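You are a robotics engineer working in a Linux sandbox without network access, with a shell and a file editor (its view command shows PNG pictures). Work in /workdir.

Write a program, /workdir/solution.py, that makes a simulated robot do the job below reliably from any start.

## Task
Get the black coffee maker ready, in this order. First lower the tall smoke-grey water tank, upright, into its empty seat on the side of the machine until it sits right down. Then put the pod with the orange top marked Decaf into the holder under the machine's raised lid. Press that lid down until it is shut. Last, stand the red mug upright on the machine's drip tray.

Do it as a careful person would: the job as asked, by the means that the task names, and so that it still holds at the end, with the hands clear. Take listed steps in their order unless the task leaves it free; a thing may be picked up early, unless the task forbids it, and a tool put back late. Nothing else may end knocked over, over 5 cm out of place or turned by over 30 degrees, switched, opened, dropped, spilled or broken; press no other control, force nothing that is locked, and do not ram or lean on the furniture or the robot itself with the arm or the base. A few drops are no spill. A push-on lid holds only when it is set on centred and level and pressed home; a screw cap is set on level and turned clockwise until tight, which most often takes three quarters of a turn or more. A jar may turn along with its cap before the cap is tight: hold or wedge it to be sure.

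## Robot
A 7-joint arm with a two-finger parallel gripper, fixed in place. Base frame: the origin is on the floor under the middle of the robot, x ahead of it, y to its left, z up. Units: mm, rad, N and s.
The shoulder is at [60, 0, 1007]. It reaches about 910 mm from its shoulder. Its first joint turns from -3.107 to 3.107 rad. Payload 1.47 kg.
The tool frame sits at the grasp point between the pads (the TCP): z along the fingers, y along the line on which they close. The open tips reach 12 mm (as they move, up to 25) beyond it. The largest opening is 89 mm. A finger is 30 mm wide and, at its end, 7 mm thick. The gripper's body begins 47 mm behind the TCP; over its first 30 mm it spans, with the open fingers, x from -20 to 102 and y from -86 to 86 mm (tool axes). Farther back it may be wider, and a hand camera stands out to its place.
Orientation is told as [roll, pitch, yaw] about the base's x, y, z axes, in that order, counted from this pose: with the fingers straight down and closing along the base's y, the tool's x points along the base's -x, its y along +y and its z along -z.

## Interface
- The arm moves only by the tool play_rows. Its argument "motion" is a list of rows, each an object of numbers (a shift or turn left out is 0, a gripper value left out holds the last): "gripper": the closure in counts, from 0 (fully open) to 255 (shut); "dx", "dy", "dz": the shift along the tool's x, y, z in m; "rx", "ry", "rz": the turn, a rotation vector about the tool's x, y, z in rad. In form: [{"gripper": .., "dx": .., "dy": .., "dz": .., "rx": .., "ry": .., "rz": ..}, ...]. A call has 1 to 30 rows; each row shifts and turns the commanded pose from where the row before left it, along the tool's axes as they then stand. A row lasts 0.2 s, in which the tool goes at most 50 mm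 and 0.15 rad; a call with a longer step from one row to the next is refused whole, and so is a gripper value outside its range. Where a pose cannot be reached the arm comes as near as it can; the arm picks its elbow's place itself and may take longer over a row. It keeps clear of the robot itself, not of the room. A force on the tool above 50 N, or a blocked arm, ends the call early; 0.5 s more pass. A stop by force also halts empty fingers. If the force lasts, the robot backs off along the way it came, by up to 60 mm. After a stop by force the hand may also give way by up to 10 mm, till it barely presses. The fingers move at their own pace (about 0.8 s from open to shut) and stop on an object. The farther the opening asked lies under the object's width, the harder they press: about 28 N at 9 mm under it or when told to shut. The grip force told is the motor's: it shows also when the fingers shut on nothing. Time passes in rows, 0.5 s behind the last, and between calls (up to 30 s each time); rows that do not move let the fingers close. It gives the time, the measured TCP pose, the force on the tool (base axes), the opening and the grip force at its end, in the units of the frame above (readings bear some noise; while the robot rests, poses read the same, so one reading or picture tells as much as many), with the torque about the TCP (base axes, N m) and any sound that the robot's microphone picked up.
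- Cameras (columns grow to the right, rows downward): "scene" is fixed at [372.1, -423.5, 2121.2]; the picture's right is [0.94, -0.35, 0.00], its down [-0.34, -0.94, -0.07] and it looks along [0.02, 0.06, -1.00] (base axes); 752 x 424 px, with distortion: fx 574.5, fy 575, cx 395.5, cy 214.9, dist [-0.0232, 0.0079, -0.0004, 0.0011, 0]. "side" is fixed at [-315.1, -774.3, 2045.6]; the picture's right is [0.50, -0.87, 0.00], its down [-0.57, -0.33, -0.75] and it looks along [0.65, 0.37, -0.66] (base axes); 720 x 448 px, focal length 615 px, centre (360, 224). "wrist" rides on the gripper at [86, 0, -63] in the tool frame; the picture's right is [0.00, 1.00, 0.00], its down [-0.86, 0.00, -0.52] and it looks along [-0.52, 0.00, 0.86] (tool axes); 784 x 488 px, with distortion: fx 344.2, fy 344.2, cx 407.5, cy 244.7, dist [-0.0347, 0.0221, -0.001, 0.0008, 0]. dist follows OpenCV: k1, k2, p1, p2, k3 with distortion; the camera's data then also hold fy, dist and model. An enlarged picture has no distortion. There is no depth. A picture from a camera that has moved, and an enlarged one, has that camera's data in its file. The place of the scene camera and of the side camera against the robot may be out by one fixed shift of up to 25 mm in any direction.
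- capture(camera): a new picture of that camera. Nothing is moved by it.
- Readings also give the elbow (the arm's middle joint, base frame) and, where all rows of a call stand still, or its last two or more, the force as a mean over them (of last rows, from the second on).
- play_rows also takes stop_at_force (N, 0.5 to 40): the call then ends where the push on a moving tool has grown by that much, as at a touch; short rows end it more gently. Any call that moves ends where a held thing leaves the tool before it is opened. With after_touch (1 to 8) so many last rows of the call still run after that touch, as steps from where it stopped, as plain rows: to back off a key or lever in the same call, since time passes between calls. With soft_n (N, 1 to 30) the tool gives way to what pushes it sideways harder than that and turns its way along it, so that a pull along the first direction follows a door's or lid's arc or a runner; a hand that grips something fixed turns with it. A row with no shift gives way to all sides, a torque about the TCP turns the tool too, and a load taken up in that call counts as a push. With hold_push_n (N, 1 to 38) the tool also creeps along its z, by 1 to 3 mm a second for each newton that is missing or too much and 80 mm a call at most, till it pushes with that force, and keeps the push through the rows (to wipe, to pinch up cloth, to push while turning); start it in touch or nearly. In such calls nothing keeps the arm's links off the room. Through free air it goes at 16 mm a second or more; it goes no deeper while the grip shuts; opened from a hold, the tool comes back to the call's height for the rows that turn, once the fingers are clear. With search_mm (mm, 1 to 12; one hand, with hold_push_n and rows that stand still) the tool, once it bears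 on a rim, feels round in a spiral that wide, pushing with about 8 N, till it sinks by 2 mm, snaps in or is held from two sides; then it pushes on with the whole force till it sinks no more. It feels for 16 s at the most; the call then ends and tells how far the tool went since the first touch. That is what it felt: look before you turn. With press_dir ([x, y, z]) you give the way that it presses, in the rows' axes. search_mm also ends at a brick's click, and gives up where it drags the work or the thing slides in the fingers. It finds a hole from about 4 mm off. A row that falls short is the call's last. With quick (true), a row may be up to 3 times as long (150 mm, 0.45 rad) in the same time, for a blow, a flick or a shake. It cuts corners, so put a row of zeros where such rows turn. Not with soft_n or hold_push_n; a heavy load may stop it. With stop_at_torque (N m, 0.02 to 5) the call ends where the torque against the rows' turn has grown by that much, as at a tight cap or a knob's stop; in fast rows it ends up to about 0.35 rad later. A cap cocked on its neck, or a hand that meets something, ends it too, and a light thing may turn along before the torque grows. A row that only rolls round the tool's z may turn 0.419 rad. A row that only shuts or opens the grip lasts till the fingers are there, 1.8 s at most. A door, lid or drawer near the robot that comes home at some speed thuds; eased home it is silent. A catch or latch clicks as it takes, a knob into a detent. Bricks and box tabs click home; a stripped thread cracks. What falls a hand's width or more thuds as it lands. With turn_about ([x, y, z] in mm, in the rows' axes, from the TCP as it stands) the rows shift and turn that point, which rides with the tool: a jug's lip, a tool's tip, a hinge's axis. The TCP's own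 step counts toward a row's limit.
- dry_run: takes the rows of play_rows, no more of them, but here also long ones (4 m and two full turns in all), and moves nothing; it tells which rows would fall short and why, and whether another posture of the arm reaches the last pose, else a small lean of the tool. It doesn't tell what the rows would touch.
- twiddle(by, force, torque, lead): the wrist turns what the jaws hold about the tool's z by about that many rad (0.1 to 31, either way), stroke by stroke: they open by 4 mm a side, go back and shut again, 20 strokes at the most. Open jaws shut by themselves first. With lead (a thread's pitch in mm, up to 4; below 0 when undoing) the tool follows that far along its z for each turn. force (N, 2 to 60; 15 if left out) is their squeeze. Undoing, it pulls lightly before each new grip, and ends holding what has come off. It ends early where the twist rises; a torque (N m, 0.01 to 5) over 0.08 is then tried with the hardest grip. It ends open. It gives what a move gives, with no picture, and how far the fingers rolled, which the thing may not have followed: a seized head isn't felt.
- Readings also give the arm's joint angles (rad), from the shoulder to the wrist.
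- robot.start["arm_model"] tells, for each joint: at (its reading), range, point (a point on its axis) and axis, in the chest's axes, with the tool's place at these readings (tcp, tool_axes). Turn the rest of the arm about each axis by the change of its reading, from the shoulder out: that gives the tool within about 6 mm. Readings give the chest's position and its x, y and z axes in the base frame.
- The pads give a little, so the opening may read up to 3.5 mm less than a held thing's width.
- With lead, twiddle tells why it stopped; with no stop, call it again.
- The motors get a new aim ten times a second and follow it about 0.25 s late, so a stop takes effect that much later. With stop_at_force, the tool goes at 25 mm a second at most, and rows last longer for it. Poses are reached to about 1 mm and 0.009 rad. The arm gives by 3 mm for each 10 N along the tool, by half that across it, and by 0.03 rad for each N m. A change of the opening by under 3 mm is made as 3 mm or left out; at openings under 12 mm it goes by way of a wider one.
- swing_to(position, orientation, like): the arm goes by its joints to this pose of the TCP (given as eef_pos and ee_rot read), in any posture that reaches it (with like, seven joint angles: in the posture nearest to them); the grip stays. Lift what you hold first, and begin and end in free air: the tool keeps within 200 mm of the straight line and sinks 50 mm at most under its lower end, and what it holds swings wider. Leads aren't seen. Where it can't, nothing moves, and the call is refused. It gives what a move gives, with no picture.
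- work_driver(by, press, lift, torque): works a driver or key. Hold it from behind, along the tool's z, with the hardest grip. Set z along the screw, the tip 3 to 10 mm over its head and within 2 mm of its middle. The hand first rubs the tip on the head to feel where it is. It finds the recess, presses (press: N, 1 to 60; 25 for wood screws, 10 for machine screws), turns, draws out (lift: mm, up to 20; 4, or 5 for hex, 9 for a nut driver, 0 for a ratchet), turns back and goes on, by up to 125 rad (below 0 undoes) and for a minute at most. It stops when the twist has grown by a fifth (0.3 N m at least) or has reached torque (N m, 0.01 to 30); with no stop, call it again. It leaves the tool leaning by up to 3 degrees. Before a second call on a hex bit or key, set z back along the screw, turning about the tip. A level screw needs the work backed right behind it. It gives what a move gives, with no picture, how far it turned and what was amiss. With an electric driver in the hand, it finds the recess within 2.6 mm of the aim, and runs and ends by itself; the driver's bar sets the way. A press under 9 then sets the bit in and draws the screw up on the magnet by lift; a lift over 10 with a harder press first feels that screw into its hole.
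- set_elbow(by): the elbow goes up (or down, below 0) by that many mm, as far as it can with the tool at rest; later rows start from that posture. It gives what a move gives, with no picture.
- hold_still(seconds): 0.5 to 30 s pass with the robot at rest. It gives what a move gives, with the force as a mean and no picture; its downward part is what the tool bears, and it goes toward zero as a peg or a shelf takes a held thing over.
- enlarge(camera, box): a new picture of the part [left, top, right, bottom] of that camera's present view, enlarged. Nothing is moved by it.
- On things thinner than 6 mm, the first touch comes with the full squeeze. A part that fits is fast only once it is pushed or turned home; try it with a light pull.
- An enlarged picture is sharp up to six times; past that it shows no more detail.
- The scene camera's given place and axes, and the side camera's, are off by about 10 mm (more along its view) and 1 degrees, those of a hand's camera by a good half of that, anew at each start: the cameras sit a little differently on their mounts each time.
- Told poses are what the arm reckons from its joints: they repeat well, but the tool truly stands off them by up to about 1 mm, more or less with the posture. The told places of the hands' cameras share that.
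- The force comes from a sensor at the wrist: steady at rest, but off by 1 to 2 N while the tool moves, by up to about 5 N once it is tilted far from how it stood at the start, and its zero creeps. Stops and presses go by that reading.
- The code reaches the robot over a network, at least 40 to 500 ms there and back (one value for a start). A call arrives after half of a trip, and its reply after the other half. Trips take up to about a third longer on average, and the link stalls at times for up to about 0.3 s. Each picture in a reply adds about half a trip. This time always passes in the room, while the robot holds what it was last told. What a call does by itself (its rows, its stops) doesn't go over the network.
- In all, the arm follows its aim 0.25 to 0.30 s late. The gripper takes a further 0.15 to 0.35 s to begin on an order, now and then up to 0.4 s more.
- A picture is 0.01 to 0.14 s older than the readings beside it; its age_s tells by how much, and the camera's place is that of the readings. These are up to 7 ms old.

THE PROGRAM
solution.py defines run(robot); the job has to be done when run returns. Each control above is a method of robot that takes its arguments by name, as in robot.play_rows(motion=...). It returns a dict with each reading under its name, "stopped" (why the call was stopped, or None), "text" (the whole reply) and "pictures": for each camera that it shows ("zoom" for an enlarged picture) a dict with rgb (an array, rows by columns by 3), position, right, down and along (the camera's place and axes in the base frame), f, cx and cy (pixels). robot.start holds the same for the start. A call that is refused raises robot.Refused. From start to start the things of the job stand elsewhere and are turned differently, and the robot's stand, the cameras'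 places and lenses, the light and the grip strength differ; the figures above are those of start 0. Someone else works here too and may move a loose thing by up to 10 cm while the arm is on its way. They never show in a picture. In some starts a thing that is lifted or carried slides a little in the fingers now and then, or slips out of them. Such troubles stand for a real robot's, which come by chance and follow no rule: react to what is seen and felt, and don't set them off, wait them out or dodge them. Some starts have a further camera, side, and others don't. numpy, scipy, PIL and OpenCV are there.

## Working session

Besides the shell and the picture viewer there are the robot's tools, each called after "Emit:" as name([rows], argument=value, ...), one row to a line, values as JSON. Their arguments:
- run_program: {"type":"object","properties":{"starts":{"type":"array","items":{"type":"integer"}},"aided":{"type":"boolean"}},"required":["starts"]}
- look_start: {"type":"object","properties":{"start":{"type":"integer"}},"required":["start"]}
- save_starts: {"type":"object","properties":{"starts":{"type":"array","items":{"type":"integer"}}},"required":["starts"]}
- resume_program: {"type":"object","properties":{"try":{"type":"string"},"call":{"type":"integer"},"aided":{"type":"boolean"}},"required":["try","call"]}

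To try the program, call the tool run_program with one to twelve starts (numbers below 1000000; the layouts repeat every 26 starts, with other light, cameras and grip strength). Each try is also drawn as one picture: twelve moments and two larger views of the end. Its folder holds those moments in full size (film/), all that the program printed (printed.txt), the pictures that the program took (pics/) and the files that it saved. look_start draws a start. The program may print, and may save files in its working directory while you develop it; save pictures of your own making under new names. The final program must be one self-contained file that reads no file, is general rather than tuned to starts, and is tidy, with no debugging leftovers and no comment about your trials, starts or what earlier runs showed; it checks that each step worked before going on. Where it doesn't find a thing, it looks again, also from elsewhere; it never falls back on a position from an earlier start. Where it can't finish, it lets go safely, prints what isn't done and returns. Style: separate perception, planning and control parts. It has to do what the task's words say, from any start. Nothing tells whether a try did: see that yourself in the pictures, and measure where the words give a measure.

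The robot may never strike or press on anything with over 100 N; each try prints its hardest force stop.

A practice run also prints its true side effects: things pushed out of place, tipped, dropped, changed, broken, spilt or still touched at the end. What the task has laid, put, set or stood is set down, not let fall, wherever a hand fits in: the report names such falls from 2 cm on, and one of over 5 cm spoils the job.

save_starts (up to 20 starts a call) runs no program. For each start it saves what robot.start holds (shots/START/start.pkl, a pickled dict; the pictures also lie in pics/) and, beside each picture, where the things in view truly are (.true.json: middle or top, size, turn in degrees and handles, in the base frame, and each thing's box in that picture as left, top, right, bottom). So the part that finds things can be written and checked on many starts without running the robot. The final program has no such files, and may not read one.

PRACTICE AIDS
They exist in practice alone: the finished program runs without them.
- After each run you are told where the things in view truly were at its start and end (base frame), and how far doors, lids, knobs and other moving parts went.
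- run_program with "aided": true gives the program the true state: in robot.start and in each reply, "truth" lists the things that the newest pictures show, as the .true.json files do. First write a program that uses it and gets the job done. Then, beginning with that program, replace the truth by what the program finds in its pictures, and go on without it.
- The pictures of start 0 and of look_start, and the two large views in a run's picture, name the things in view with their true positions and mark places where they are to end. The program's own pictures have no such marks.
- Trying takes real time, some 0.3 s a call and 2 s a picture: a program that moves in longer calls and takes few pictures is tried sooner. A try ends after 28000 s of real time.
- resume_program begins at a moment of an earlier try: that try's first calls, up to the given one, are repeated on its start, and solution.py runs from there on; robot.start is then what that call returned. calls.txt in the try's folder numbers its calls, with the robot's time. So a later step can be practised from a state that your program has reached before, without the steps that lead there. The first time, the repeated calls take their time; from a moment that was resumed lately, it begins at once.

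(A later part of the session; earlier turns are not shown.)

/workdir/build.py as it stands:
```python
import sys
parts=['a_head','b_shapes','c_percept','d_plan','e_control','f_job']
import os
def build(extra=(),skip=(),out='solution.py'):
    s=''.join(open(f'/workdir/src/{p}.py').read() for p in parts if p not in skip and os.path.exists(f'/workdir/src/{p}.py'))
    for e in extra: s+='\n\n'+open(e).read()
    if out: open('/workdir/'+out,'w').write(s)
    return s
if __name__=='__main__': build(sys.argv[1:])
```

View /workdir/v/m.png

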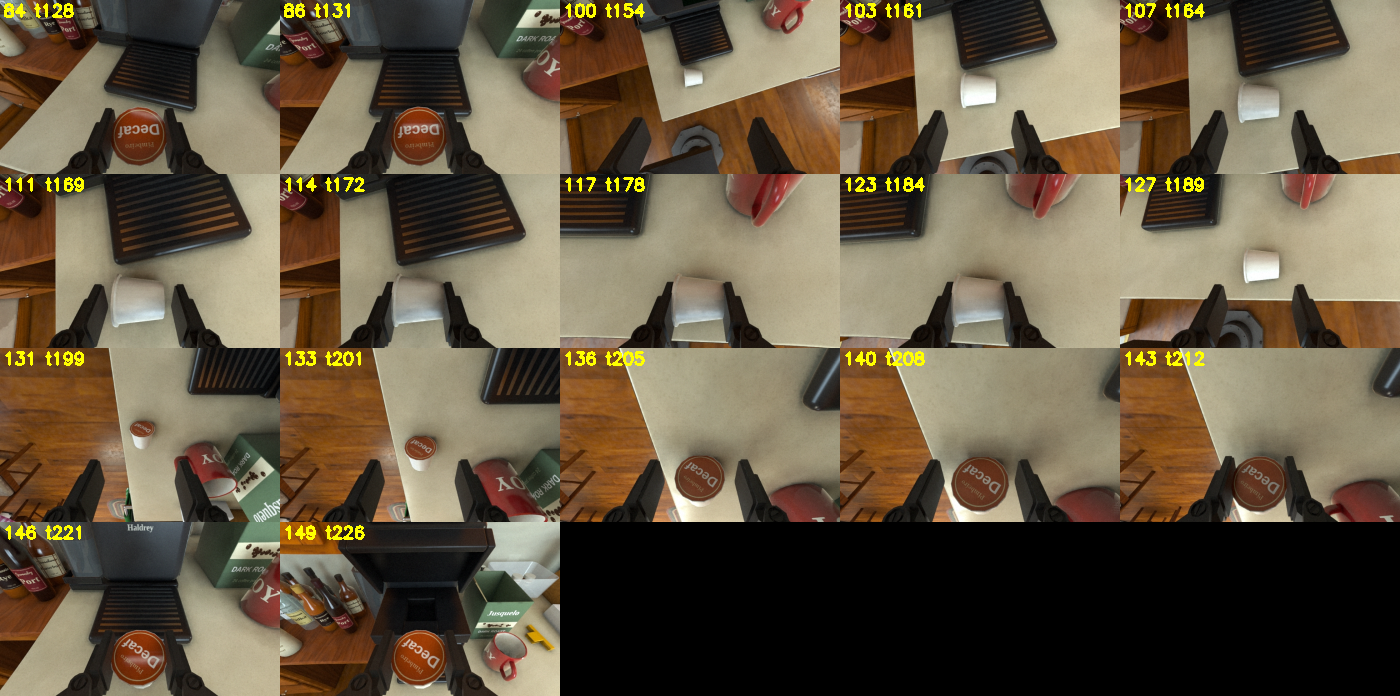

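```bash
cd /workdir && wc -l src/*.py && python3 build.py && wc -l solution.py && python3 -c "import ast;ast.parse(open('solution.py').read())"
```

```text
   159 src/a_head.py
   193 src/b_shapes.py
   617 src/c_percept.py
   678 src/d_plan.py
    95 src/e_control.py
   338 src/f_job.py
  2080 total
2080 solution.py
```

```bash
cd /workdir && cat src/f_job.py
```

```text
# ======================================================================================================
# The job
# ======================================================================================================

class Mishap(Exception):
    """Something went otherwise than planned; the step is to be taken up again after a new look."""


class Bump(Mishap):
    """The hand or its load met something, which may have been shifted."""


class Job:
    """Takes the steps in their order, and checks each before it goes on."""

    TRIES = 10

    def __init__(self, robot):
        self.robot = robot
        self.hand = Control(robot)
        self.world = World()
        self.sight = Sight(robot, self.hand, self.world)
        self.planner = None
        self.load = None

    def run(self):
        steps = [("the tank is not in its seat", lambda: self.bring(TANK)),
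                 ("the pod is not in the holder", lambda: self.bring(POD)),
                 ("the lid is not shut", self.shut_lid),
                 ("the mug is not on the drip tray", lambda: self.bring(MUG))]
        try:
            self.survey()
            while steps:
                steps[0][1]()
                steps.pop(0)
            print("The coffee maker is ready.")
        except (Failed, Mishap, self.robot.Refused) as reason:
            print(f"Stopped: {reason}. Not done: " + "; ".join(text for text, _ in steps) + ".")
        self.stand_clear()

    # Getting about and looking

    def rebase(self, base):
        self.hand.base = base
        self.planner = Planner(Arm(self.robot.start, base), self.world)

    def draw_back(self):
        """A straight move of the empty hand out into open space."""
        joints = self.hand.joints
        away = self.planner.open_space(joints, self.hand.width, False)
        if away is not joints:
            self.hand.line(self.hand.tool @ inverse(self.planner.arm.tool(joints)[0]) @ self.planner.arm.tool(away)[0])

    def go(self, joints, opening, path):
        """Brings the empty hand, opened this far, to the beginning of a path, in this posture or one as good."""
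        hand, planner = self.hand, self.planner
        allowed = planner.strain_along(joints, path) + 1.5

        def arrives(now):
            end = planner.glide(now, path[:1], max(opening, hand.width))
            return end is not None and planner.strain_along(end, path) <= allowed

        for _ in range(7):
            if not arrives(hand.joints):
                self.draw_back()
                hand.grip(opening)
                self.travel(planner.open_space(joints, opening, True), arrives)
                allowed += 2
            if arrives(hand.joints):
                hand.grip(opening)
                if hand.line(path[0]):
                    return
        raise Mishap("The arm found no way to where it was to go")

    def travel(self, joints, good):
        """Goes through open space to a posture: led by the tool where that ends in a good one, else in swings."""
        hand, planner = self.hand, self.planner
        way = planner.way(hand.joints, joints, hand.width)
        if way is None:
            return
        way = [hand.joints] + way
        tools = planner.trace(way)
        end = planner.glide(hand.joints, tools, hand.width)
        if end is not None and good(end):
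            hand.play(tools)
            return
        for hop in [hop for a, b in zip(way, way[1:]) for hop in planner.hops(a, b)]:
            tool = planner.arm.tool(hop)[0]
            if not hand.swing(hop, tool) and planner.glide(hand.joints, [tool], hand.width) is not None:
                hand.line(tool)
            if np.abs(hand.joints - hop).max() > 0.35:
                planner.arm.missed.append(hop)
                return

    def look_at(self, target, heading, dip, distance, shun=()):
        """A picture of the target from about this side, or None if the hand can't get there."""
        joints = self.planner.view(target, heading, dip, distance, self.hand.joints, shun)
        if joints is None:
            return None
        try:
            self.go(joints, FULL_OPENING, self.planner.arm.tool(joints))
        except Mishap:
            return None
        return self.sight.wrist()

    def survey(self):
        """Finds the machine and the loose things, first from the ceiling and then closely."""
        self.rebase(self.sight.machine_roughly())
        self.sight.update_from_above(THINGS)
        self.world.doubt, self.world.unseen = 55, TANK_HEIGHT
        self.look_round()

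    def look_round(self):
        """Measures the machine from several sides, and the loose things in the same pictures."""
        world, views, base = self.world, [], None
        for heading, dip, distance in [(90, 45, 470), (120, 40, 370), (55, 50, 370), (90, 30, 420), (80, 60, 400),
                                       (100, 50, 520), (40, 40, 480)]:
            view = self.look_at((0, -20, 1120), heading, dip, distance, [view.eye for view in views])
            if view is None:
                continue
            views.append(view)
            base = self.sight.machine_closely(views)
            if base is not None:
                self.rebase(base)
                world.doubt = 5
                world.unseen = max([thing.height for thing in THINGS if thing.name not in world.poses], default=0)
                if len(views) >= 4:
                    break
        if base is None:
            raise Failed("the coffee maker could not be measured")
        world.doubt = world.unseen = 0
        for thing in world.loose:
            self.sight.update(thing, views)

    def locate(self, thing):
        """Looks down at a thing: where it is thought to be, then along the counter, and at its home."""
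        world = self.world
        self.draw_back()
        self.sight.update_from_above((thing,))
        places = [(x, -80, COUNTER_Z, 50) for x in (0, 250, -110, 420)]
        places.insert(1, (*thing.home[:3, 3], 30))
        if thing.name in world.poses:
            pose = world.poses[thing.name]
            on_counter = level_under(pose[:3, 3] + (0, 0, 10)) == COUNTER_Z
            places = [(*pose[:3, 3], dip) for dip in ((65, 45) if on_counter else (30,))] + places
        eyes = []
        for x, y, z, dip in places:
            world.unseen = thing.height
            target = np.array([x, y, z + thing.height * 0.9])
            heading = np.clip(heading_of(target - self.planner.arm.shoulder), 45, 110)
            view = self.look_at(target, heading, dip, 280, eyes)
            world.unseen = 0
            if view is not None:
                eyes.append(view.eye)
                if self.sight.update(thing, [view]):
                    return
        raise Failed(f"the {thing.name} is nowhere to be seen")

    # Moving things

    def bring(self, thing):
        """Brings a thing to its place, by way of a handier spot if need be."""
        world, mishap = self.world, None
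        for _ in range(self.TRIES):
            if isinstance(mishap, Bump):
                self.look_round()
            self.sight.update_from_above([other for other in world.loose if other is not TANK])
            if mishap or thing is MUG or thing.name not in world.poses:
                self.locate(thing)
            if thing.is_home(world.poses[thing.name]):
                break
            plan, mishap = self.transfer_for(thing), None
            grip = plan.route[0] @ plan.grasp.tool
            try:
                self.take(plan)
                self.carry(plan)
                self.set_down(plan)
            except Mishap as error:
                print(f"{error}; looking again.")
                mishap = error
                world.failures.append(grip)
                self.let_go()
            if not mishap and thing.is_home(world.poses[thing.name]):
                break
        else:
            raise Failed(f"the {thing.name} didn't get to its place in {self.TRIES} tries")
        world.loose.remove(thing)

    def transfer_for(self, thing):
        """The next transfer. Where none is found, the thing is looked at once more."""
        plan = self.planner.transfer(thing, self.hand.joints)
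        if plan is None:
            self.locate(thing)
            plan = self.planner.transfer(thing, self.hand.joints)
        if plan is None:
            raise Failed(f"the {thing.name} can't be taken where it is")
        return plan

    def take(self, plan):
        """Closes in on the thing, with a new look at each stop, and grips it."""
        hand, thing, grasp = self.hand, plan.thing, plan.grasp
        self.go(plan.joints, grasp.opening, plan.path())
        stops = len(grasp.way_out)
        for stop in range(1, stops + 1):
            self.check_place(plan, 25 if stop == 1 else 10)
            goal = grasp.approach(plan.route[0])[stop]
            if not (hand.line(goal, 40, stop_at_force=6) if stop == stops else hand.line(goal, 90)):
                hand.line(grasp.approach(plan.route[0])[stop - 1], 60)
                raise Bump("The hand touched something")
            if stop >= stops - 1:
                hand.settle(goal)
        self.check_place(plan, 10)
        hand.grip(grasp.width - 2 if thing.frail else 0)
        hand.keep_hold()
        self.load = plan
        if not grasp.fits(hand.width):
            raise Mishap(f"The {grasp.kind} grip on the {thing.name} shut to {hand.width:.0f} mm")

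    def check_place(self, plan, leeway):
        """Looks at the thing again, and fits the plan to where it is if that is near enough."""
        thing, views = plan.thing, [self.sight.wrist()]
        pose = self.sight.measure(thing, plan.route[0], views)
        if pose is None:
            del self.world.poses[thing.name]
            self.sight.update(thing, views)
            raise Mishap(f"The {thing.name} is not where it was")
        self.world.poses[thing.name] = pose
        distance, degrees = gap(plan.route[0], pose)
        if distance > leeway or degrees > leeway / 1.5:
            raise Mishap(f"The {thing.name} is {distance:.0f} mm and {degrees:.0f} degrees off")
        plan.route[:2] = pose, raised(pose, plan.route[1][2, 3])

    def check_hold(self, plan):
        """Makes sure that the thing is still held, and measures how it sits in the fingers. False if it doesn't
        show where it should."""
        self.hand.keep_hold()
        if not plan.grasp.fits(self.hand.width):
            raise Mishap(f"The {plan.thing.name} slipped out")
        pose = self.sight.in_hand(plan.thing, self.hand.tool @ inverse(plan.grasp.tool))
        if pose is not None:
            plan.grasp = replace(plan.grasp, tool=inverse(pose) @ self.hand.tool)
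        return pose is not None

    def carry(self, plan):
        """Leads the thing to over its goal. If it slides too far on the way, it is to be gripped anew."""
        hand = self.hand
        plan.grasp = first = replace(plan.grasp, tool=inverse(plan.route[0]) @ hand.tool)
        for step, (before, pose) in enumerate(zip(plan.route, plan.route[1:-1]), 1):
            if sum(gap(before, pose)) < 1:
                continue
            guard = {"stop_at_force": 10} if plan.final and pose is plan.route[-2] else {}
            arrived = hand.line(pose @ plan.grasp.tool, 90, **guard)
            astray = not self.check_hold(plan) and not is_lying(plan.thing, plan.route[0])
            if not arrived:
                hand.line(before @ plan.grasp.tool, 40, stop_at_force=15)
                raise Bump(f"The {plan.thing.name} was held up on its way")
            slid, leant = gap(first.tool, plan.grasp.tool)
            if (astray and self.planner.can_stand(plan.thing, pose) or
                    (slid > plan.thing.most_slide or leant > 5) and not self.planner.best_led_on(plan, step)):
                raise Mishap(f"The {plan.thing.name} has slid in the fingers")
            hand.settle(pose @ plan.grasp.tool, 2.0)
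        hand.settle(plan.route[-2] @ plan.grasp.tool)

    def set_down(self, plan):
        """Lowers the thing until it is borne at the right height, lets go, draws back and looks."""
        hand, thing, goal = self.hand, plan.thing, plan.route[-1]
        lowest = goal if plan.sink else shift(z=-8) @ goal
        for x, y in [(0, 0), (0, 0), (3, 4), (-3, 4), (3, -4), (-3, -4)]:
            aside = shift(x, y)
            hand.line(aside @ plan.route[-2] @ plan.grasp.tool, 40)
            hand.line(aside @ lowest @ plan.grasp.tool, 20, stop_at_force=5 if x else 3)
            self.check_hold(plan)
            if (hand.tool @ inverse(plan.grasp.tool))[2, 3] - goal[2, 3] < 5:
                break
        else:
            raise Bump(f"The {thing.name} doesn't go down")
        grasp = plan.grasp
        pose = hand.tool @ inverse(grasp.tool)
        hand.grip(grasp.opening)
        self.load = None
        for tool in grasp.approach(pose)[-2::-1]:
            hand.line(tool, 70)
        pose = self.sight.measure(thing, shift(z=-plan.sink) @ pose, [self.sight.wrist()])
        if pose is None:
            del self.world.poses[thing.name]
            raise Mishap(f"The {thing.name} is not where it was let go")
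        self.world.poses[thing.name] = pose

    def let_go(self):
        """Sets down what is still held, wherever that is, and draws the hand back."""
        hand, plan = self.hand, self.load
        if plan is None:
            return
        pose = hand.tool @ inverse(plan.grasp.tool)
        rest = self.world.poses[plan.thing.name] = resting(plan.thing, pose)
        if plan.grasp.fits(hand.width):
            hand.line(raised(rest, max(pose[2, 3], rest[2, 3] + 8)) @ plan.grasp.tool, 40, stop_at_force=4)
            hand.line(shift(z=-30) @ rest @ plan.grasp.tool, 25, stop_at_force=4)
            pose = self.world.poses[plan.thing.name] = hand.tool @ inverse(plan.grasp.tool)
        hand.grip(plan.grasp.opening)
        self.load = None
        for tool in plan.grasp.approach(pose)[-2::-1]:
            hand.line(tool, 60, stop_at_force=12)

    # The lid

    def shut_lid(self):
        """Leads the lid down with the shut fingers and presses it until its catch takes."""
        hand, latched = self.hand, False
        for reach in (98, 118, 98):
            joints, down, out = self.planner.lid_stroke(reach, hand.joints)
            if joints is None:
                continue
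            self.go(joints, 0, interpolate(down + out))
            hand.line(down[1], 80)
            hand.clicked = False
            hand.play(interpolate(down[1:], 6), stop_at_force=20)
            while not hand.clicked and hand.force[2] < 42 and hand.tool[2, 3] > down[-1][2, 3] - 14:
                hand.line(shift(z=-3) @ hand.tool, 15)
            latched |= hand.clicked
            hand.settle(out[0], 4.0)
            hand.line(out[1], 70)
            self.world.lid = self.sight.lid_angle(self.sight.wrist(), latched)
            if latched and self.world.lid == 0:
                return
        raise Failed("the lid's catch didn't take")

    def stand_clear(self):
        try:
            if self.planner is not None:
                self.let_go()
                self.draw_back()
        except self.robot.Refused:
            print("The hand could not be drawn back.")


def run(robot):
    Job(robot).run()
```

```bash
cd /workdir && cat src/a_head.py src/e_control.py
```

```text
"""Gets the pod coffee maker ready: tank into its seat, pod into the holder, lid shut, mug on the tray.

Lengths are in mm and angles in degrees, except for joint angles. Poses are 4 x 4 matrices. All is
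reckoned in the machine's frame: the origin is on the floor under the pod holder, x runs to the right
as one faces the machine, y to its back and z up. The frame is found anew in the pictures of each run.

Parts: geometry, shapes, perception, planning, control, and the job itself.
"""
import itertools
from collections import Counter
from dataclasses import dataclass, field, replace

import cv2
import numpy as np
from scipy.spatial.transform import Rotation


class Failed(Exception):
    """A step could not be done."""


# ======================================================================================================
# Geometry
# ======================================================================================================

def shift(x=0.0, y=0.0, z=0.0):
    pose = np.eye(4)
    pose[:3, 3] = x, y, z
    return pose


def turn(axis, degrees):
    c, s = np.cos(np.radians(degrees)), np.sin(np.radians(degrees))
    i, j = {"x": (1, 2), "y": (2, 0), "z": (0, 1)}[axis]
    pose = np.eye(4)
    pose[i, i], pose[i, j], pose[j, i], pose[j, j] = c, -s, s, c
    return pose


def stand(x, y, z, yaw=0.0):
    """The pose of an upright thing."""
    return shift(x, y, z) @ turn("z", yaw)


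def aim(heading, dip, roll=0.0):
    """The tool pointing along a heading, dipped under the level; at roll 0 its camera is on top."""
    return turn("z", heading) @ turn("y", dip + 90) @ turn("z", 180 + roll)


def twist(vector):
    """The pose for a turn (rotation vector, rad) followed by a shift."""
    pose = shift(*vector[3:])
    pose[:3, :3] = cv2.Rodrigues(np.array(vector[:3], float))[0]
    return pose


def inverse(pose):
    return np.linalg.inv(pose)


def apply(pose, points):
    return np.asarray(points, float) @ pose[:3, :3].T + pose[:3, 3]


def unit(vectors):
    return vectors / np.maximum(np.linalg.norm(vectors, axis=-1, keepdims=True), 1e-9)


def wrap(degrees, period=360.0):
    return (degrees + period / 2) % period - period / 2


def heading_of(vector):
    return float(np.degrees(np.arctan2(vector[1], vector[0])))


def yaw_of(pose):
    return heading_of(pose[:, 0])


def tilt_of(pose):
    return float(np.degrees(np.arccos(np.clip(pose[2, 2], -1, 1))))


def gap(a, b):
    """The distance and the angle between two poses."""
    cosine = (np.trace(a[:3, :3].T @ b[:3, :3]) - 1) / 2
    return np.linalg.norm(b[:3, 3] - a[:3, 3]), np.degrees(np.arccos(np.clip(cosine, -1, 1)))


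def interpolate(waypoints, step=20.0, angle=6.0):
    """Poses along straight lines through the waypoints, the first and the last included."""
    poses = [np.array(waypoints[:1])]
    for a, b in zip(waypoints, waypoints[1:]):
        distance, degrees = gap(a, b)
        count = int(np.ceil(max(distance / step, degrees / angle, 1e-6)))
        shares = np.arange(1, count + 1)[:, None] / count
        rotation = Rotation.from_matrix(a[:3, :3].T @ b[:3, :3]).as_rotvec()
        part = np.tile(np.eye(4), (count, 1, 1))
        part[:, :3, :3] = a[:3, :3] @ Rotation.from_rotvec(shares * rotation).as_matrix()
        part[:, :3, 3] = a[:3, 3] + shares * (b[:3, 3] - a[:3, 3])
        poses.append(part)
    return np.concatenate(poses)


def grid(*axes):
    return np.array(list(itertools.product(*axes)), float)


def ring(radius, z, count):
    angles = np.arange(count) * 2 * np.pi / count
    return np.c_[radius * np.cos(angles), radius * np.sin(angles), np.full(count, float(z))]


def oval(half, power, z, count):
    """Points round a level superellipse, and the outward normals there."""
    plan = ring(1, 0, count)[:, :2]
    plan /= np.linalg.norm(plan, power, axis=1, keepdims=True)
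    normals = np.sign(plan) * np.abs(plan) ** (power - 1) / half
    return np.c_[plan * half, np.full(count, float(z))], unit(np.c_[normals, np.zeros(count)])


@dataclass(frozen=True)
class Solid:
    """A box whose upright edges are rounded; fully rounded it is a cylinder."""
    name: str
    pose: np.ndarray
    half: np.ndarray
    radius: float = 0.0

    def moved(self, pose):
        return replace(self, pose=pose @ self.pose)

    def grown(self, margin):
        return replace(self, half=self.half + margin, radius=self.radius + margin)

    def distance(self, points):
        local = np.abs((points - self.pose[:3, 3]) @ self.pose[:3, :3]) - self.half
        x, y, z = local[..., 0] + self.radius, local[..., 1] + self.radius, local[..., 2]
        plan = np.hypot(np.maximum(x, 0), np.maximum(y, 0)) + np.minimum(np.maximum(x, y), 0) - self.radius
        return np.hypot(np.maximum(plan, 0), np.maximum(z, 0)) + np.minimum(np.maximum(plan, z), 0)

    def hides(self, eye, points, inset=0.0):
        """Tells for each point whether the box, shrunk by the inset, lies between it and the eye."""
        local = inverse(self.pose)
        start = apply(local, eye)
        way = apply(local, points) - start
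        way[np.abs(way) < 1e-9] = 1e-9
        half = np.maximum(self.half - inset, 0.01)
        a, b = (-half - start) / way, (half - start) / way
        enter, leave = np.minimum(a, b).max(-1), np.maximum(a, b).min(-1)
        return (enter < leave) & (enter < 1) & (leave > 0)


def box(name, x, y, z, radius=0.0):
    bounds = np.array([x, y, z], float)
    return Solid(name, shift(*bounds.mean(1)), (bounds[:, 1] - bounds[:, 0]) / 2, radius)


# ======================================================================================================
# Control
# ======================================================================================================

FINGERS_DOWN = np.diag([-1.0, 1.0, -1.0])


class Control:
    """Moves the hand in the machine's frame and keeps the newest readings."""

    ROW_KEYS = ("dx", "dy", "dz", "rx", "ry", "rz")

    def __init__(self, robot):
        self.robot = robot
        self.base = np.eye(4)
        self.reading = robot.start
        self.clicked = False

    @property
    def tool(self):
        pose = shift(*self.reading["eef_pos"])
        pose[:3, :3] = Rotation.from_euler("xyz", self.reading["ee_rot"]).as_matrix() @ FINGERS_DOWN
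        return self.base @ pose

    @property
    def joints(self):
        return np.array(self.reading["joint angles"])

    @property
    def force(self):
        return self.base[:3, :3] @ self.reading["force"]

    @property
    def width(self):
        return self.reading["gripper_width"]

    @property
    def stopped(self):
        return self.reading["stopped"]

    def rows(self, poses):
        rows = []
        for a, b in zip(poses, poses[1:]):
            step = inverse(a) @ b
            values = np.r_[step[:3, 3] / 1000, Rotation.from_matrix(step[:3, :3]).as_rotvec()]
            rows.append(dict(zip(self.ROW_KEYS, values.tolist())))
        return rows

    def play(self, poses, **options):
        """Leads the tool through poses, one a row. False if the robot stopped on the way."""
        rows = self.rows([self.tool, *poses])
        for first in range(0, len(rows), 30):
            self.reading = self.robot.play_rows(motion=rows[first:first + 30], **options)
            self.clicked |= "click" in str(self.reading.get("heard"))
            if self.stopped:
                return False
        return True

    def line(self, goal, speed=120.0, **options):
        """A straight move that starts and ends gently."""
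        distance, degrees = gap(self.tool, goal)
        count = int(np.ceil(1.3 * max(distance / (0.2 * speed), degrees / min(6.0, 0.05 * speed), 0.5)))
        pace = np.minimum(np.minimum(np.arange(1, count + 1), np.arange(count, 0, -1)), 1 + count / 6)
        fine = interpolate([self.tool, goal], max(distance, 0.01) / 400, max(degrees, 0.01) / 400)
        return self.play(fine[np.round(np.cumsum(pace) / pace.sum() * (len(fine) - 1)).astype(int)], **options)

    def settle(self, goal, leeway=0.6):
        """Takes out what is left between the tool and its goal."""
        for _ in range(2):
            distance, degrees = gap(self.tool, goal)
            if distance < leeway and degrees < leeway / 3:
                break
            self.line(goal, 60)

    def grip(self, opening):
        counts = float(np.clip(255 * (1 - opening / FULL_OPENING), 0, 255))
        self.reading = self.robot.play_rows(motion=[{"gripper": round(counts)}])

    def keep_hold(self):
        """Shuts the fingers fully if they press on nothing."""
        if self.reading["grasp_force"] < 8:
            self.grip(0)

    def swing(self, joints, tool):
        """Goes by the joints to a posture in which the tool has this pose. False if that is refused."""
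        pose = inverse(self.base) @ tool
        try:
            self.reading = self.robot.swing_to(
                position=pose[:3, 3].tolist(), like=joints.tolist(),
                orientation=Rotation.from_matrix(pose[:3, :3] @ FINGERS_DOWN).as_euler("xyz").tolist())
        except self.robot.Refused:
            return False
        return True
```

```bash
cd /workdir && cat fall.sh && cat fstub.py | head -80
```

```text
export OMP_NUM_THREADS=1 OPENBLAS_NUM_THREADS=1
python3 fake.py "range(0,26,2)" > /tmp/fa.txt 2>&1 & python3 fake.py "range(1,26,2)" > /tmp/fb.txt 2>&1; wait
cat /tmp/fa.txt /tmp/fb.txt | grep -v "^press\|is ready" | sed 's/\[[^]]*915\. *\]//g' | awk '/^[0-9]/{print $0 " <- " a; a=""; next}{a=a $0 "|"}' | sort -n | sed "s/(5.9, 'palm t[0-9]* body[^)]*)//"
def dip_of(vector): return float(np.degrees(np.arctan2(-vector[2], np.hypot(vector[0], vector[1]))))
np.set_printoptions(precision=1,suppress=True,linewidth=200)
class _V:
    def __init__(s,eye): s.eye=eye
class Sight:
    def __init__(s,robot,hand,world): s.robot,s.hand,s.world=robot,hand,world;s.true=inverse(robot.M)
    def T(s,thing,guess=None):
        P=s.true@s.robot.P[thing.name]
        if guess is None or tilt_of(P)>30: return P
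        d=yaw_of(guess)-yaw_of(P);return P@turn('z',d if thing is POD else 180*(abs(wrap(d))>90) if thing is TANK else 0)
    def wrist(s): return _V((s.hand.tool@CAMERA_MOUNT)[:3,3])
    def machine_roughly(s): s.world.lid=62.;return shift(15,-20,0)@s.true
    def machine_closely(s,v): return s.true
    def update_from_above(s,things):
        for t in things: s.update(t,None)
    def update(s,thing,views): s.world.poses[thing.name]=s.T(thing,s.world.poses.get(thing.name));return True
    def measure(s,thing,guess,v): return s.T(thing,guess)
    def in_hand(s,thing,guess): return None
    def lid_angle(s,v,l): return s.robot.lid
_tr=Planner.transfer
def _transfer(s,thing,now):
    b=_tr(s,thing,now)
    if b: g=b.route[0]@b.grasp.tool;print(f'{b.thing.name}:{"" if b.final else "*"}{b.grasp.kind} c{b.cost:.0f} h{heading_of(g[:,2]):.0f} d{dip_of(g[:,2]):.0f}')
    return b
Planner.transfer=_transfer
```

```bash
cd /workdir && sed -i 's/def in_hand(s,thing,guess): return None/def in_hand(s,thing,guess): return guess/' fstub.py && time bash fall.sh; python3 build.py && cp solution.py final_run042.py; grep -n "pickle\|import os\|truth" solution.py
```

```text
0 (5.1, 'palm t73 body lid62 w22 [-150.  147. 1181.]') 107 181 swings 9 <- tank:wall c8 h90 d40|pod:top c11 h81 d18|mug:handle c5 h45 d30|
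1 (5.1, 'palm t48 body lid62 w22 [-150.  147. 1181.]') 102 168 swings 10 <- tank:wall c8 h90 d40|pod:top c8 h89 d21|mug:body c6 h75 d8|
2 (5.1, 'palm t44 body lid62 w22 [-150.  147. 1181.]') 115 174 swings 1 <- tank:wall c9 h90 d40|pod:top c7 h82 d21|mug:*brim c8 h60 d12|mug:handle c4 h45 d30|
3 (5.1, 'palm t44 body lid62 w22 [-150.  147. 1181.]') 91 148 swings 0 <- tank:wall c9 h90 d40|pod:top c8 h66 d21|mug:body c6 h79 d8|
4 (5.1, 'palm t50 body lid62 w22 [-150.  147. 1181.]') 118 188 swings 4 <- tank:wall c8 h90 d40|pod:top c7 h79 d21|mug:*bar c15 h3 d25|mug:handle c4 h45 d30|
5 (5.1, 'palm t144 mug lid0 w89 [  87. -140.  971.]') 113 183 swings 0 <- tank:wall c8 h90 d40|pod:top c8 h79 d21|mug:*body c4 h44 d14|mug:body c5 h75 d8|
6 (5.1, 'palm t62 body lid62 w22 [-151.  147. 1181.]') 99 169 swings 0 <- tank:wall c14 h1 d40|pod:top c9 h48 d21|mug:body c6 h67 d8|
7 (5.1, 'palm t62 body lid62 w22 [-150.  147. 1181.]') 101 170 swings 3 <- tank:wall c8 h90 d40|pod:top c8 h88 d21|mug:body c5 h79 d8|
8 (5.1, 'palm t59 body lid62 w22 [-150.  147. 1181.]') 99 163 swings 2 <- tank:wall c8 h90 d40|pod:top c8 h87 d21|mug:handle c5 h62 d30|
9 (5.1, 'palm t50 body lid62 w22 [-151.  147. 1181.]') 104 166 swings 9 <- tank:wall c14 h90 d40|pod:top c9 h109 d21|mug:handle c5 h80 d30|
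10 (5.1, 'palm t52 body lid62 w22 [-150.  147. 1181.]') 95 156 swings 2 <- tank:wall c8 h90 d40|pod:top c8 h83 d21|mug:body c6 h46 d8|
11 (5.1, 'palm t61 body lid62 w22 [-150.  147. 1181.]') 122 196 swings 5 <- tank:wall c8 h90 d40|pod:top c8 h90 d21|mug:*brim c6 h78 d45|mug:handle c5 h60 d30|
12 (5.1, 'palm t47 body lid62 w22 [-150.  147. 1181.]') 92 148 swings 0 <- tank:wall c8 h90 d40|pod:top c8 h80 d18|mug:body c9 h80 d8|
13 (5.1, 'palm t50 body lid62 w22 [-150.  147. 1181.]') 93 157 swings 0 <- tank:wall c8 h90 d40|pod:top c8 h82 d21|mug:body c6 h67 d8|
14 (5.1, 'palm t48 body lid62 w22 [-150.  147. 1181.]') 94 156 swings 2 <- tank:wall c8 h90 d40|pod:top c8 h95 d21|mug:body c6 h105 d8|
15 (5.1, 'palm t50 body lid62 w22 [-150.  147. 1181.]') 129 207 swings 5 <- tank:wall c8 h90 d40|pod:top c8 h64 d21|mug:*brim c9 h70 d25|mug:handle c6 h45 d20|
16 (5.1, 'palm t61 body lid62 w22 [-150.  147. 1181.]') 102 170 swings 5 <- tank:wall c8 h90 d40|pod:top c8 h88 d21|mug:handle c5 h85 d30|
17 (5.1, 'palm t70 body lid62 w22 [-151.  147. 1181.]') 147 236 swings 9 <- tank:wall c11 h-8 d40|pod:*top c5 h41 d65|pod:top c8 h90 d21|mug:*brim c5 h14 d45|mug:handle c5 h45 d30|
18 (5.1, 'palm t81 body lid62 w22 [-151.  147. 1181.]') 116 195 swings 15 <- tank:wall c20 h-6 d40|pod:top c9 h76 d21|mug:body c6 h67 d8|
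19 (5.1, 'palm t50 body lid62 w22 [-150.  147. 1181.]') 113 183 swings 0 <- tank:wall c8 h90 d40|pod:top c8 h70 d21|mug:*brim c10 h29 d12|mug:handle c4 h45 d30|
20 (5.1, 'palm t55 body lid62 w22 [-150.  147. 1181.]') 100 163 swings 4 <- tank:wall c8 h90 d40|pod:top c8 h89 d21|mug:handle c5 h58 d30|
21 (5.1, 'palm t48 body lid62 w22 [-150.  147. 1181.]') 93 159 swings 0 <- tank:wall c8 h90 d40|pod:top c8 h83 d21|mug:body c6 h100 d8|
22 (5.1, 'palm t49 body lid62 w22 [-150.  147. 1181.]') 95 157 swings 0 <- tank:wall c7 h90 d40|pod:top c8 h77 d21|mug:body c5 h69 d8|
23 (5.1, 'palm t44 body lid62 w22 [-150.  147. 1181.]') 134 209 swings 4 <- tank:wall c9 h90 d40|pod:top c14 h39 d21|mug:*brim c12 h43 d12|mug:*brim c6 h90 d45|mug:handle c4 h60 d30|
24 (5.1, 'palm t58 body lid62 w22 [-150.  147. 1181.]') 103 171 swings 5 <- tank:wall c8 h90 d40|pod:top c8 h83 d21|mug:body c6 h60 d8|
25 (5.1, 'palm t58 body lid62 w22 [-150.  147. 1181.]') 128 202 swings 9 <- tank:wall c8 h90 d40|pod:top c8 h91 d18|mug:*brim c5 h66 d45|mug:handle c5 h75 d30|
real	3m14.608s
user	5m47.146s
sys	0m0.455s
```

```bash
cd /workdir && grep -n "def in_hand" -A32 src/c_percept.py; grep -n "def lid_angle" -A28 src/c_percept.py
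```

```text
604:    def in_hand(self, thing, guess):
605-        """The pose of a held thing: the guess if it is hidden, None if it doesn't show there. It is taken to have
606-        slid, or to lean too, only where that fits the picture clearly better."""
607-        view, blinds = self.wrist(), self.blinds(thing)
608-        top = thing.skin[thing.skin[:, 2] == thing.height]
609-        if hidden(blinds, view.eye, apply(guess, top)).mean() > 0.2:
610-            return guess
611-        degrees, mm = np.array(LOOKS[thing.name].play)
612-        fits = [(fit_thing(thing, guess, [view], blinds, degrees * lean, mm * slide), favour)
613-                for lean, slide, favour in [(0.1, 0.2, 1.1), (0.1, 1, 1.06), (1, 1, 1)]]
614-        (pose, share, count), _ = max(fits, key=lambda entry: entry[0][2] * entry[1])
615-        return pose if share >= LOOKS[thing.name].shares[0] and count >= 40 else None
616-
617-
521:    def lid_angle(self, view, latched):
522-        """The angle at which the lid's outline shows best. A latched lid is taken for shut unless it clearly shows
523-        at another angle."""
524-        def seen(angle):
525-            outline = machine_outlines(view, self.world.things(), np.r_[view.camera.error, 0, 0, 0, angle])[1:]
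526-            _, strengths, _ = probed(lambda _: outline, np.r_[view.camera.error, 0, 0, 0, angle], np.ones(10), 2.5)
527-            return (strengths.max(1) - 0.25).sum()
528-
529-        best = max(span(0, LID_WIDEST, 1.25), key=seen)
530-        return 0.0 if latched and (best < 6 or seen(best) < seen(0) + 8) else best
531-
532-    # The loose things
533-
534-    def blinds(self, thing):
535-        """All that may hide a thing."""
536-        return MACHINE + lid_solids(self.world.lid) + self.world.things(but=thing)
537-
538-    def fitted(self, thing, guess, views, expected):
539-        """The pose near a guess at which a thing fits the views best, and how well; None if too little of it shows."""
540-        yaw = 4 * (thing is TANK)
541-        degrees, mm = (1.5, 1.5, yaw), (4, 4, 3)
542-        if rests_away_from_home(thing, guess):
543-            guess, degrees, mm = resting(thing, guess), (0, 0, yaw), (7, 7, 0)
544-            if is_lying(thing, guess):
545-                end_on = min(abs(unit(view.eye - guess[:3, 3]) @ guess[:3, 2]) for view in views)
546-                degrees, mm = (0, 9 * ramp(end_on, 0.85, 0.6), 0), (6, 1, 5)
547-        pose, share, count = fit_thing(thing, guess, views, self.blinds(thing), degrees, mm)
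548-        enough = share >= looks_of(thing, guess).shares[0 if expected else 1] and count >= 10
549-        if is_lying(thing, guess) and not expected:
```

```bash
cd /workdir && python3 build.py && cp solution.py final_run042.py && cmp solution.py final_run042.py && grep -n "pickle\|import os\|truth" solution.py; ls runs | tail -4
```

```text
040_start168
041_start164
041_start165
041_start167
```

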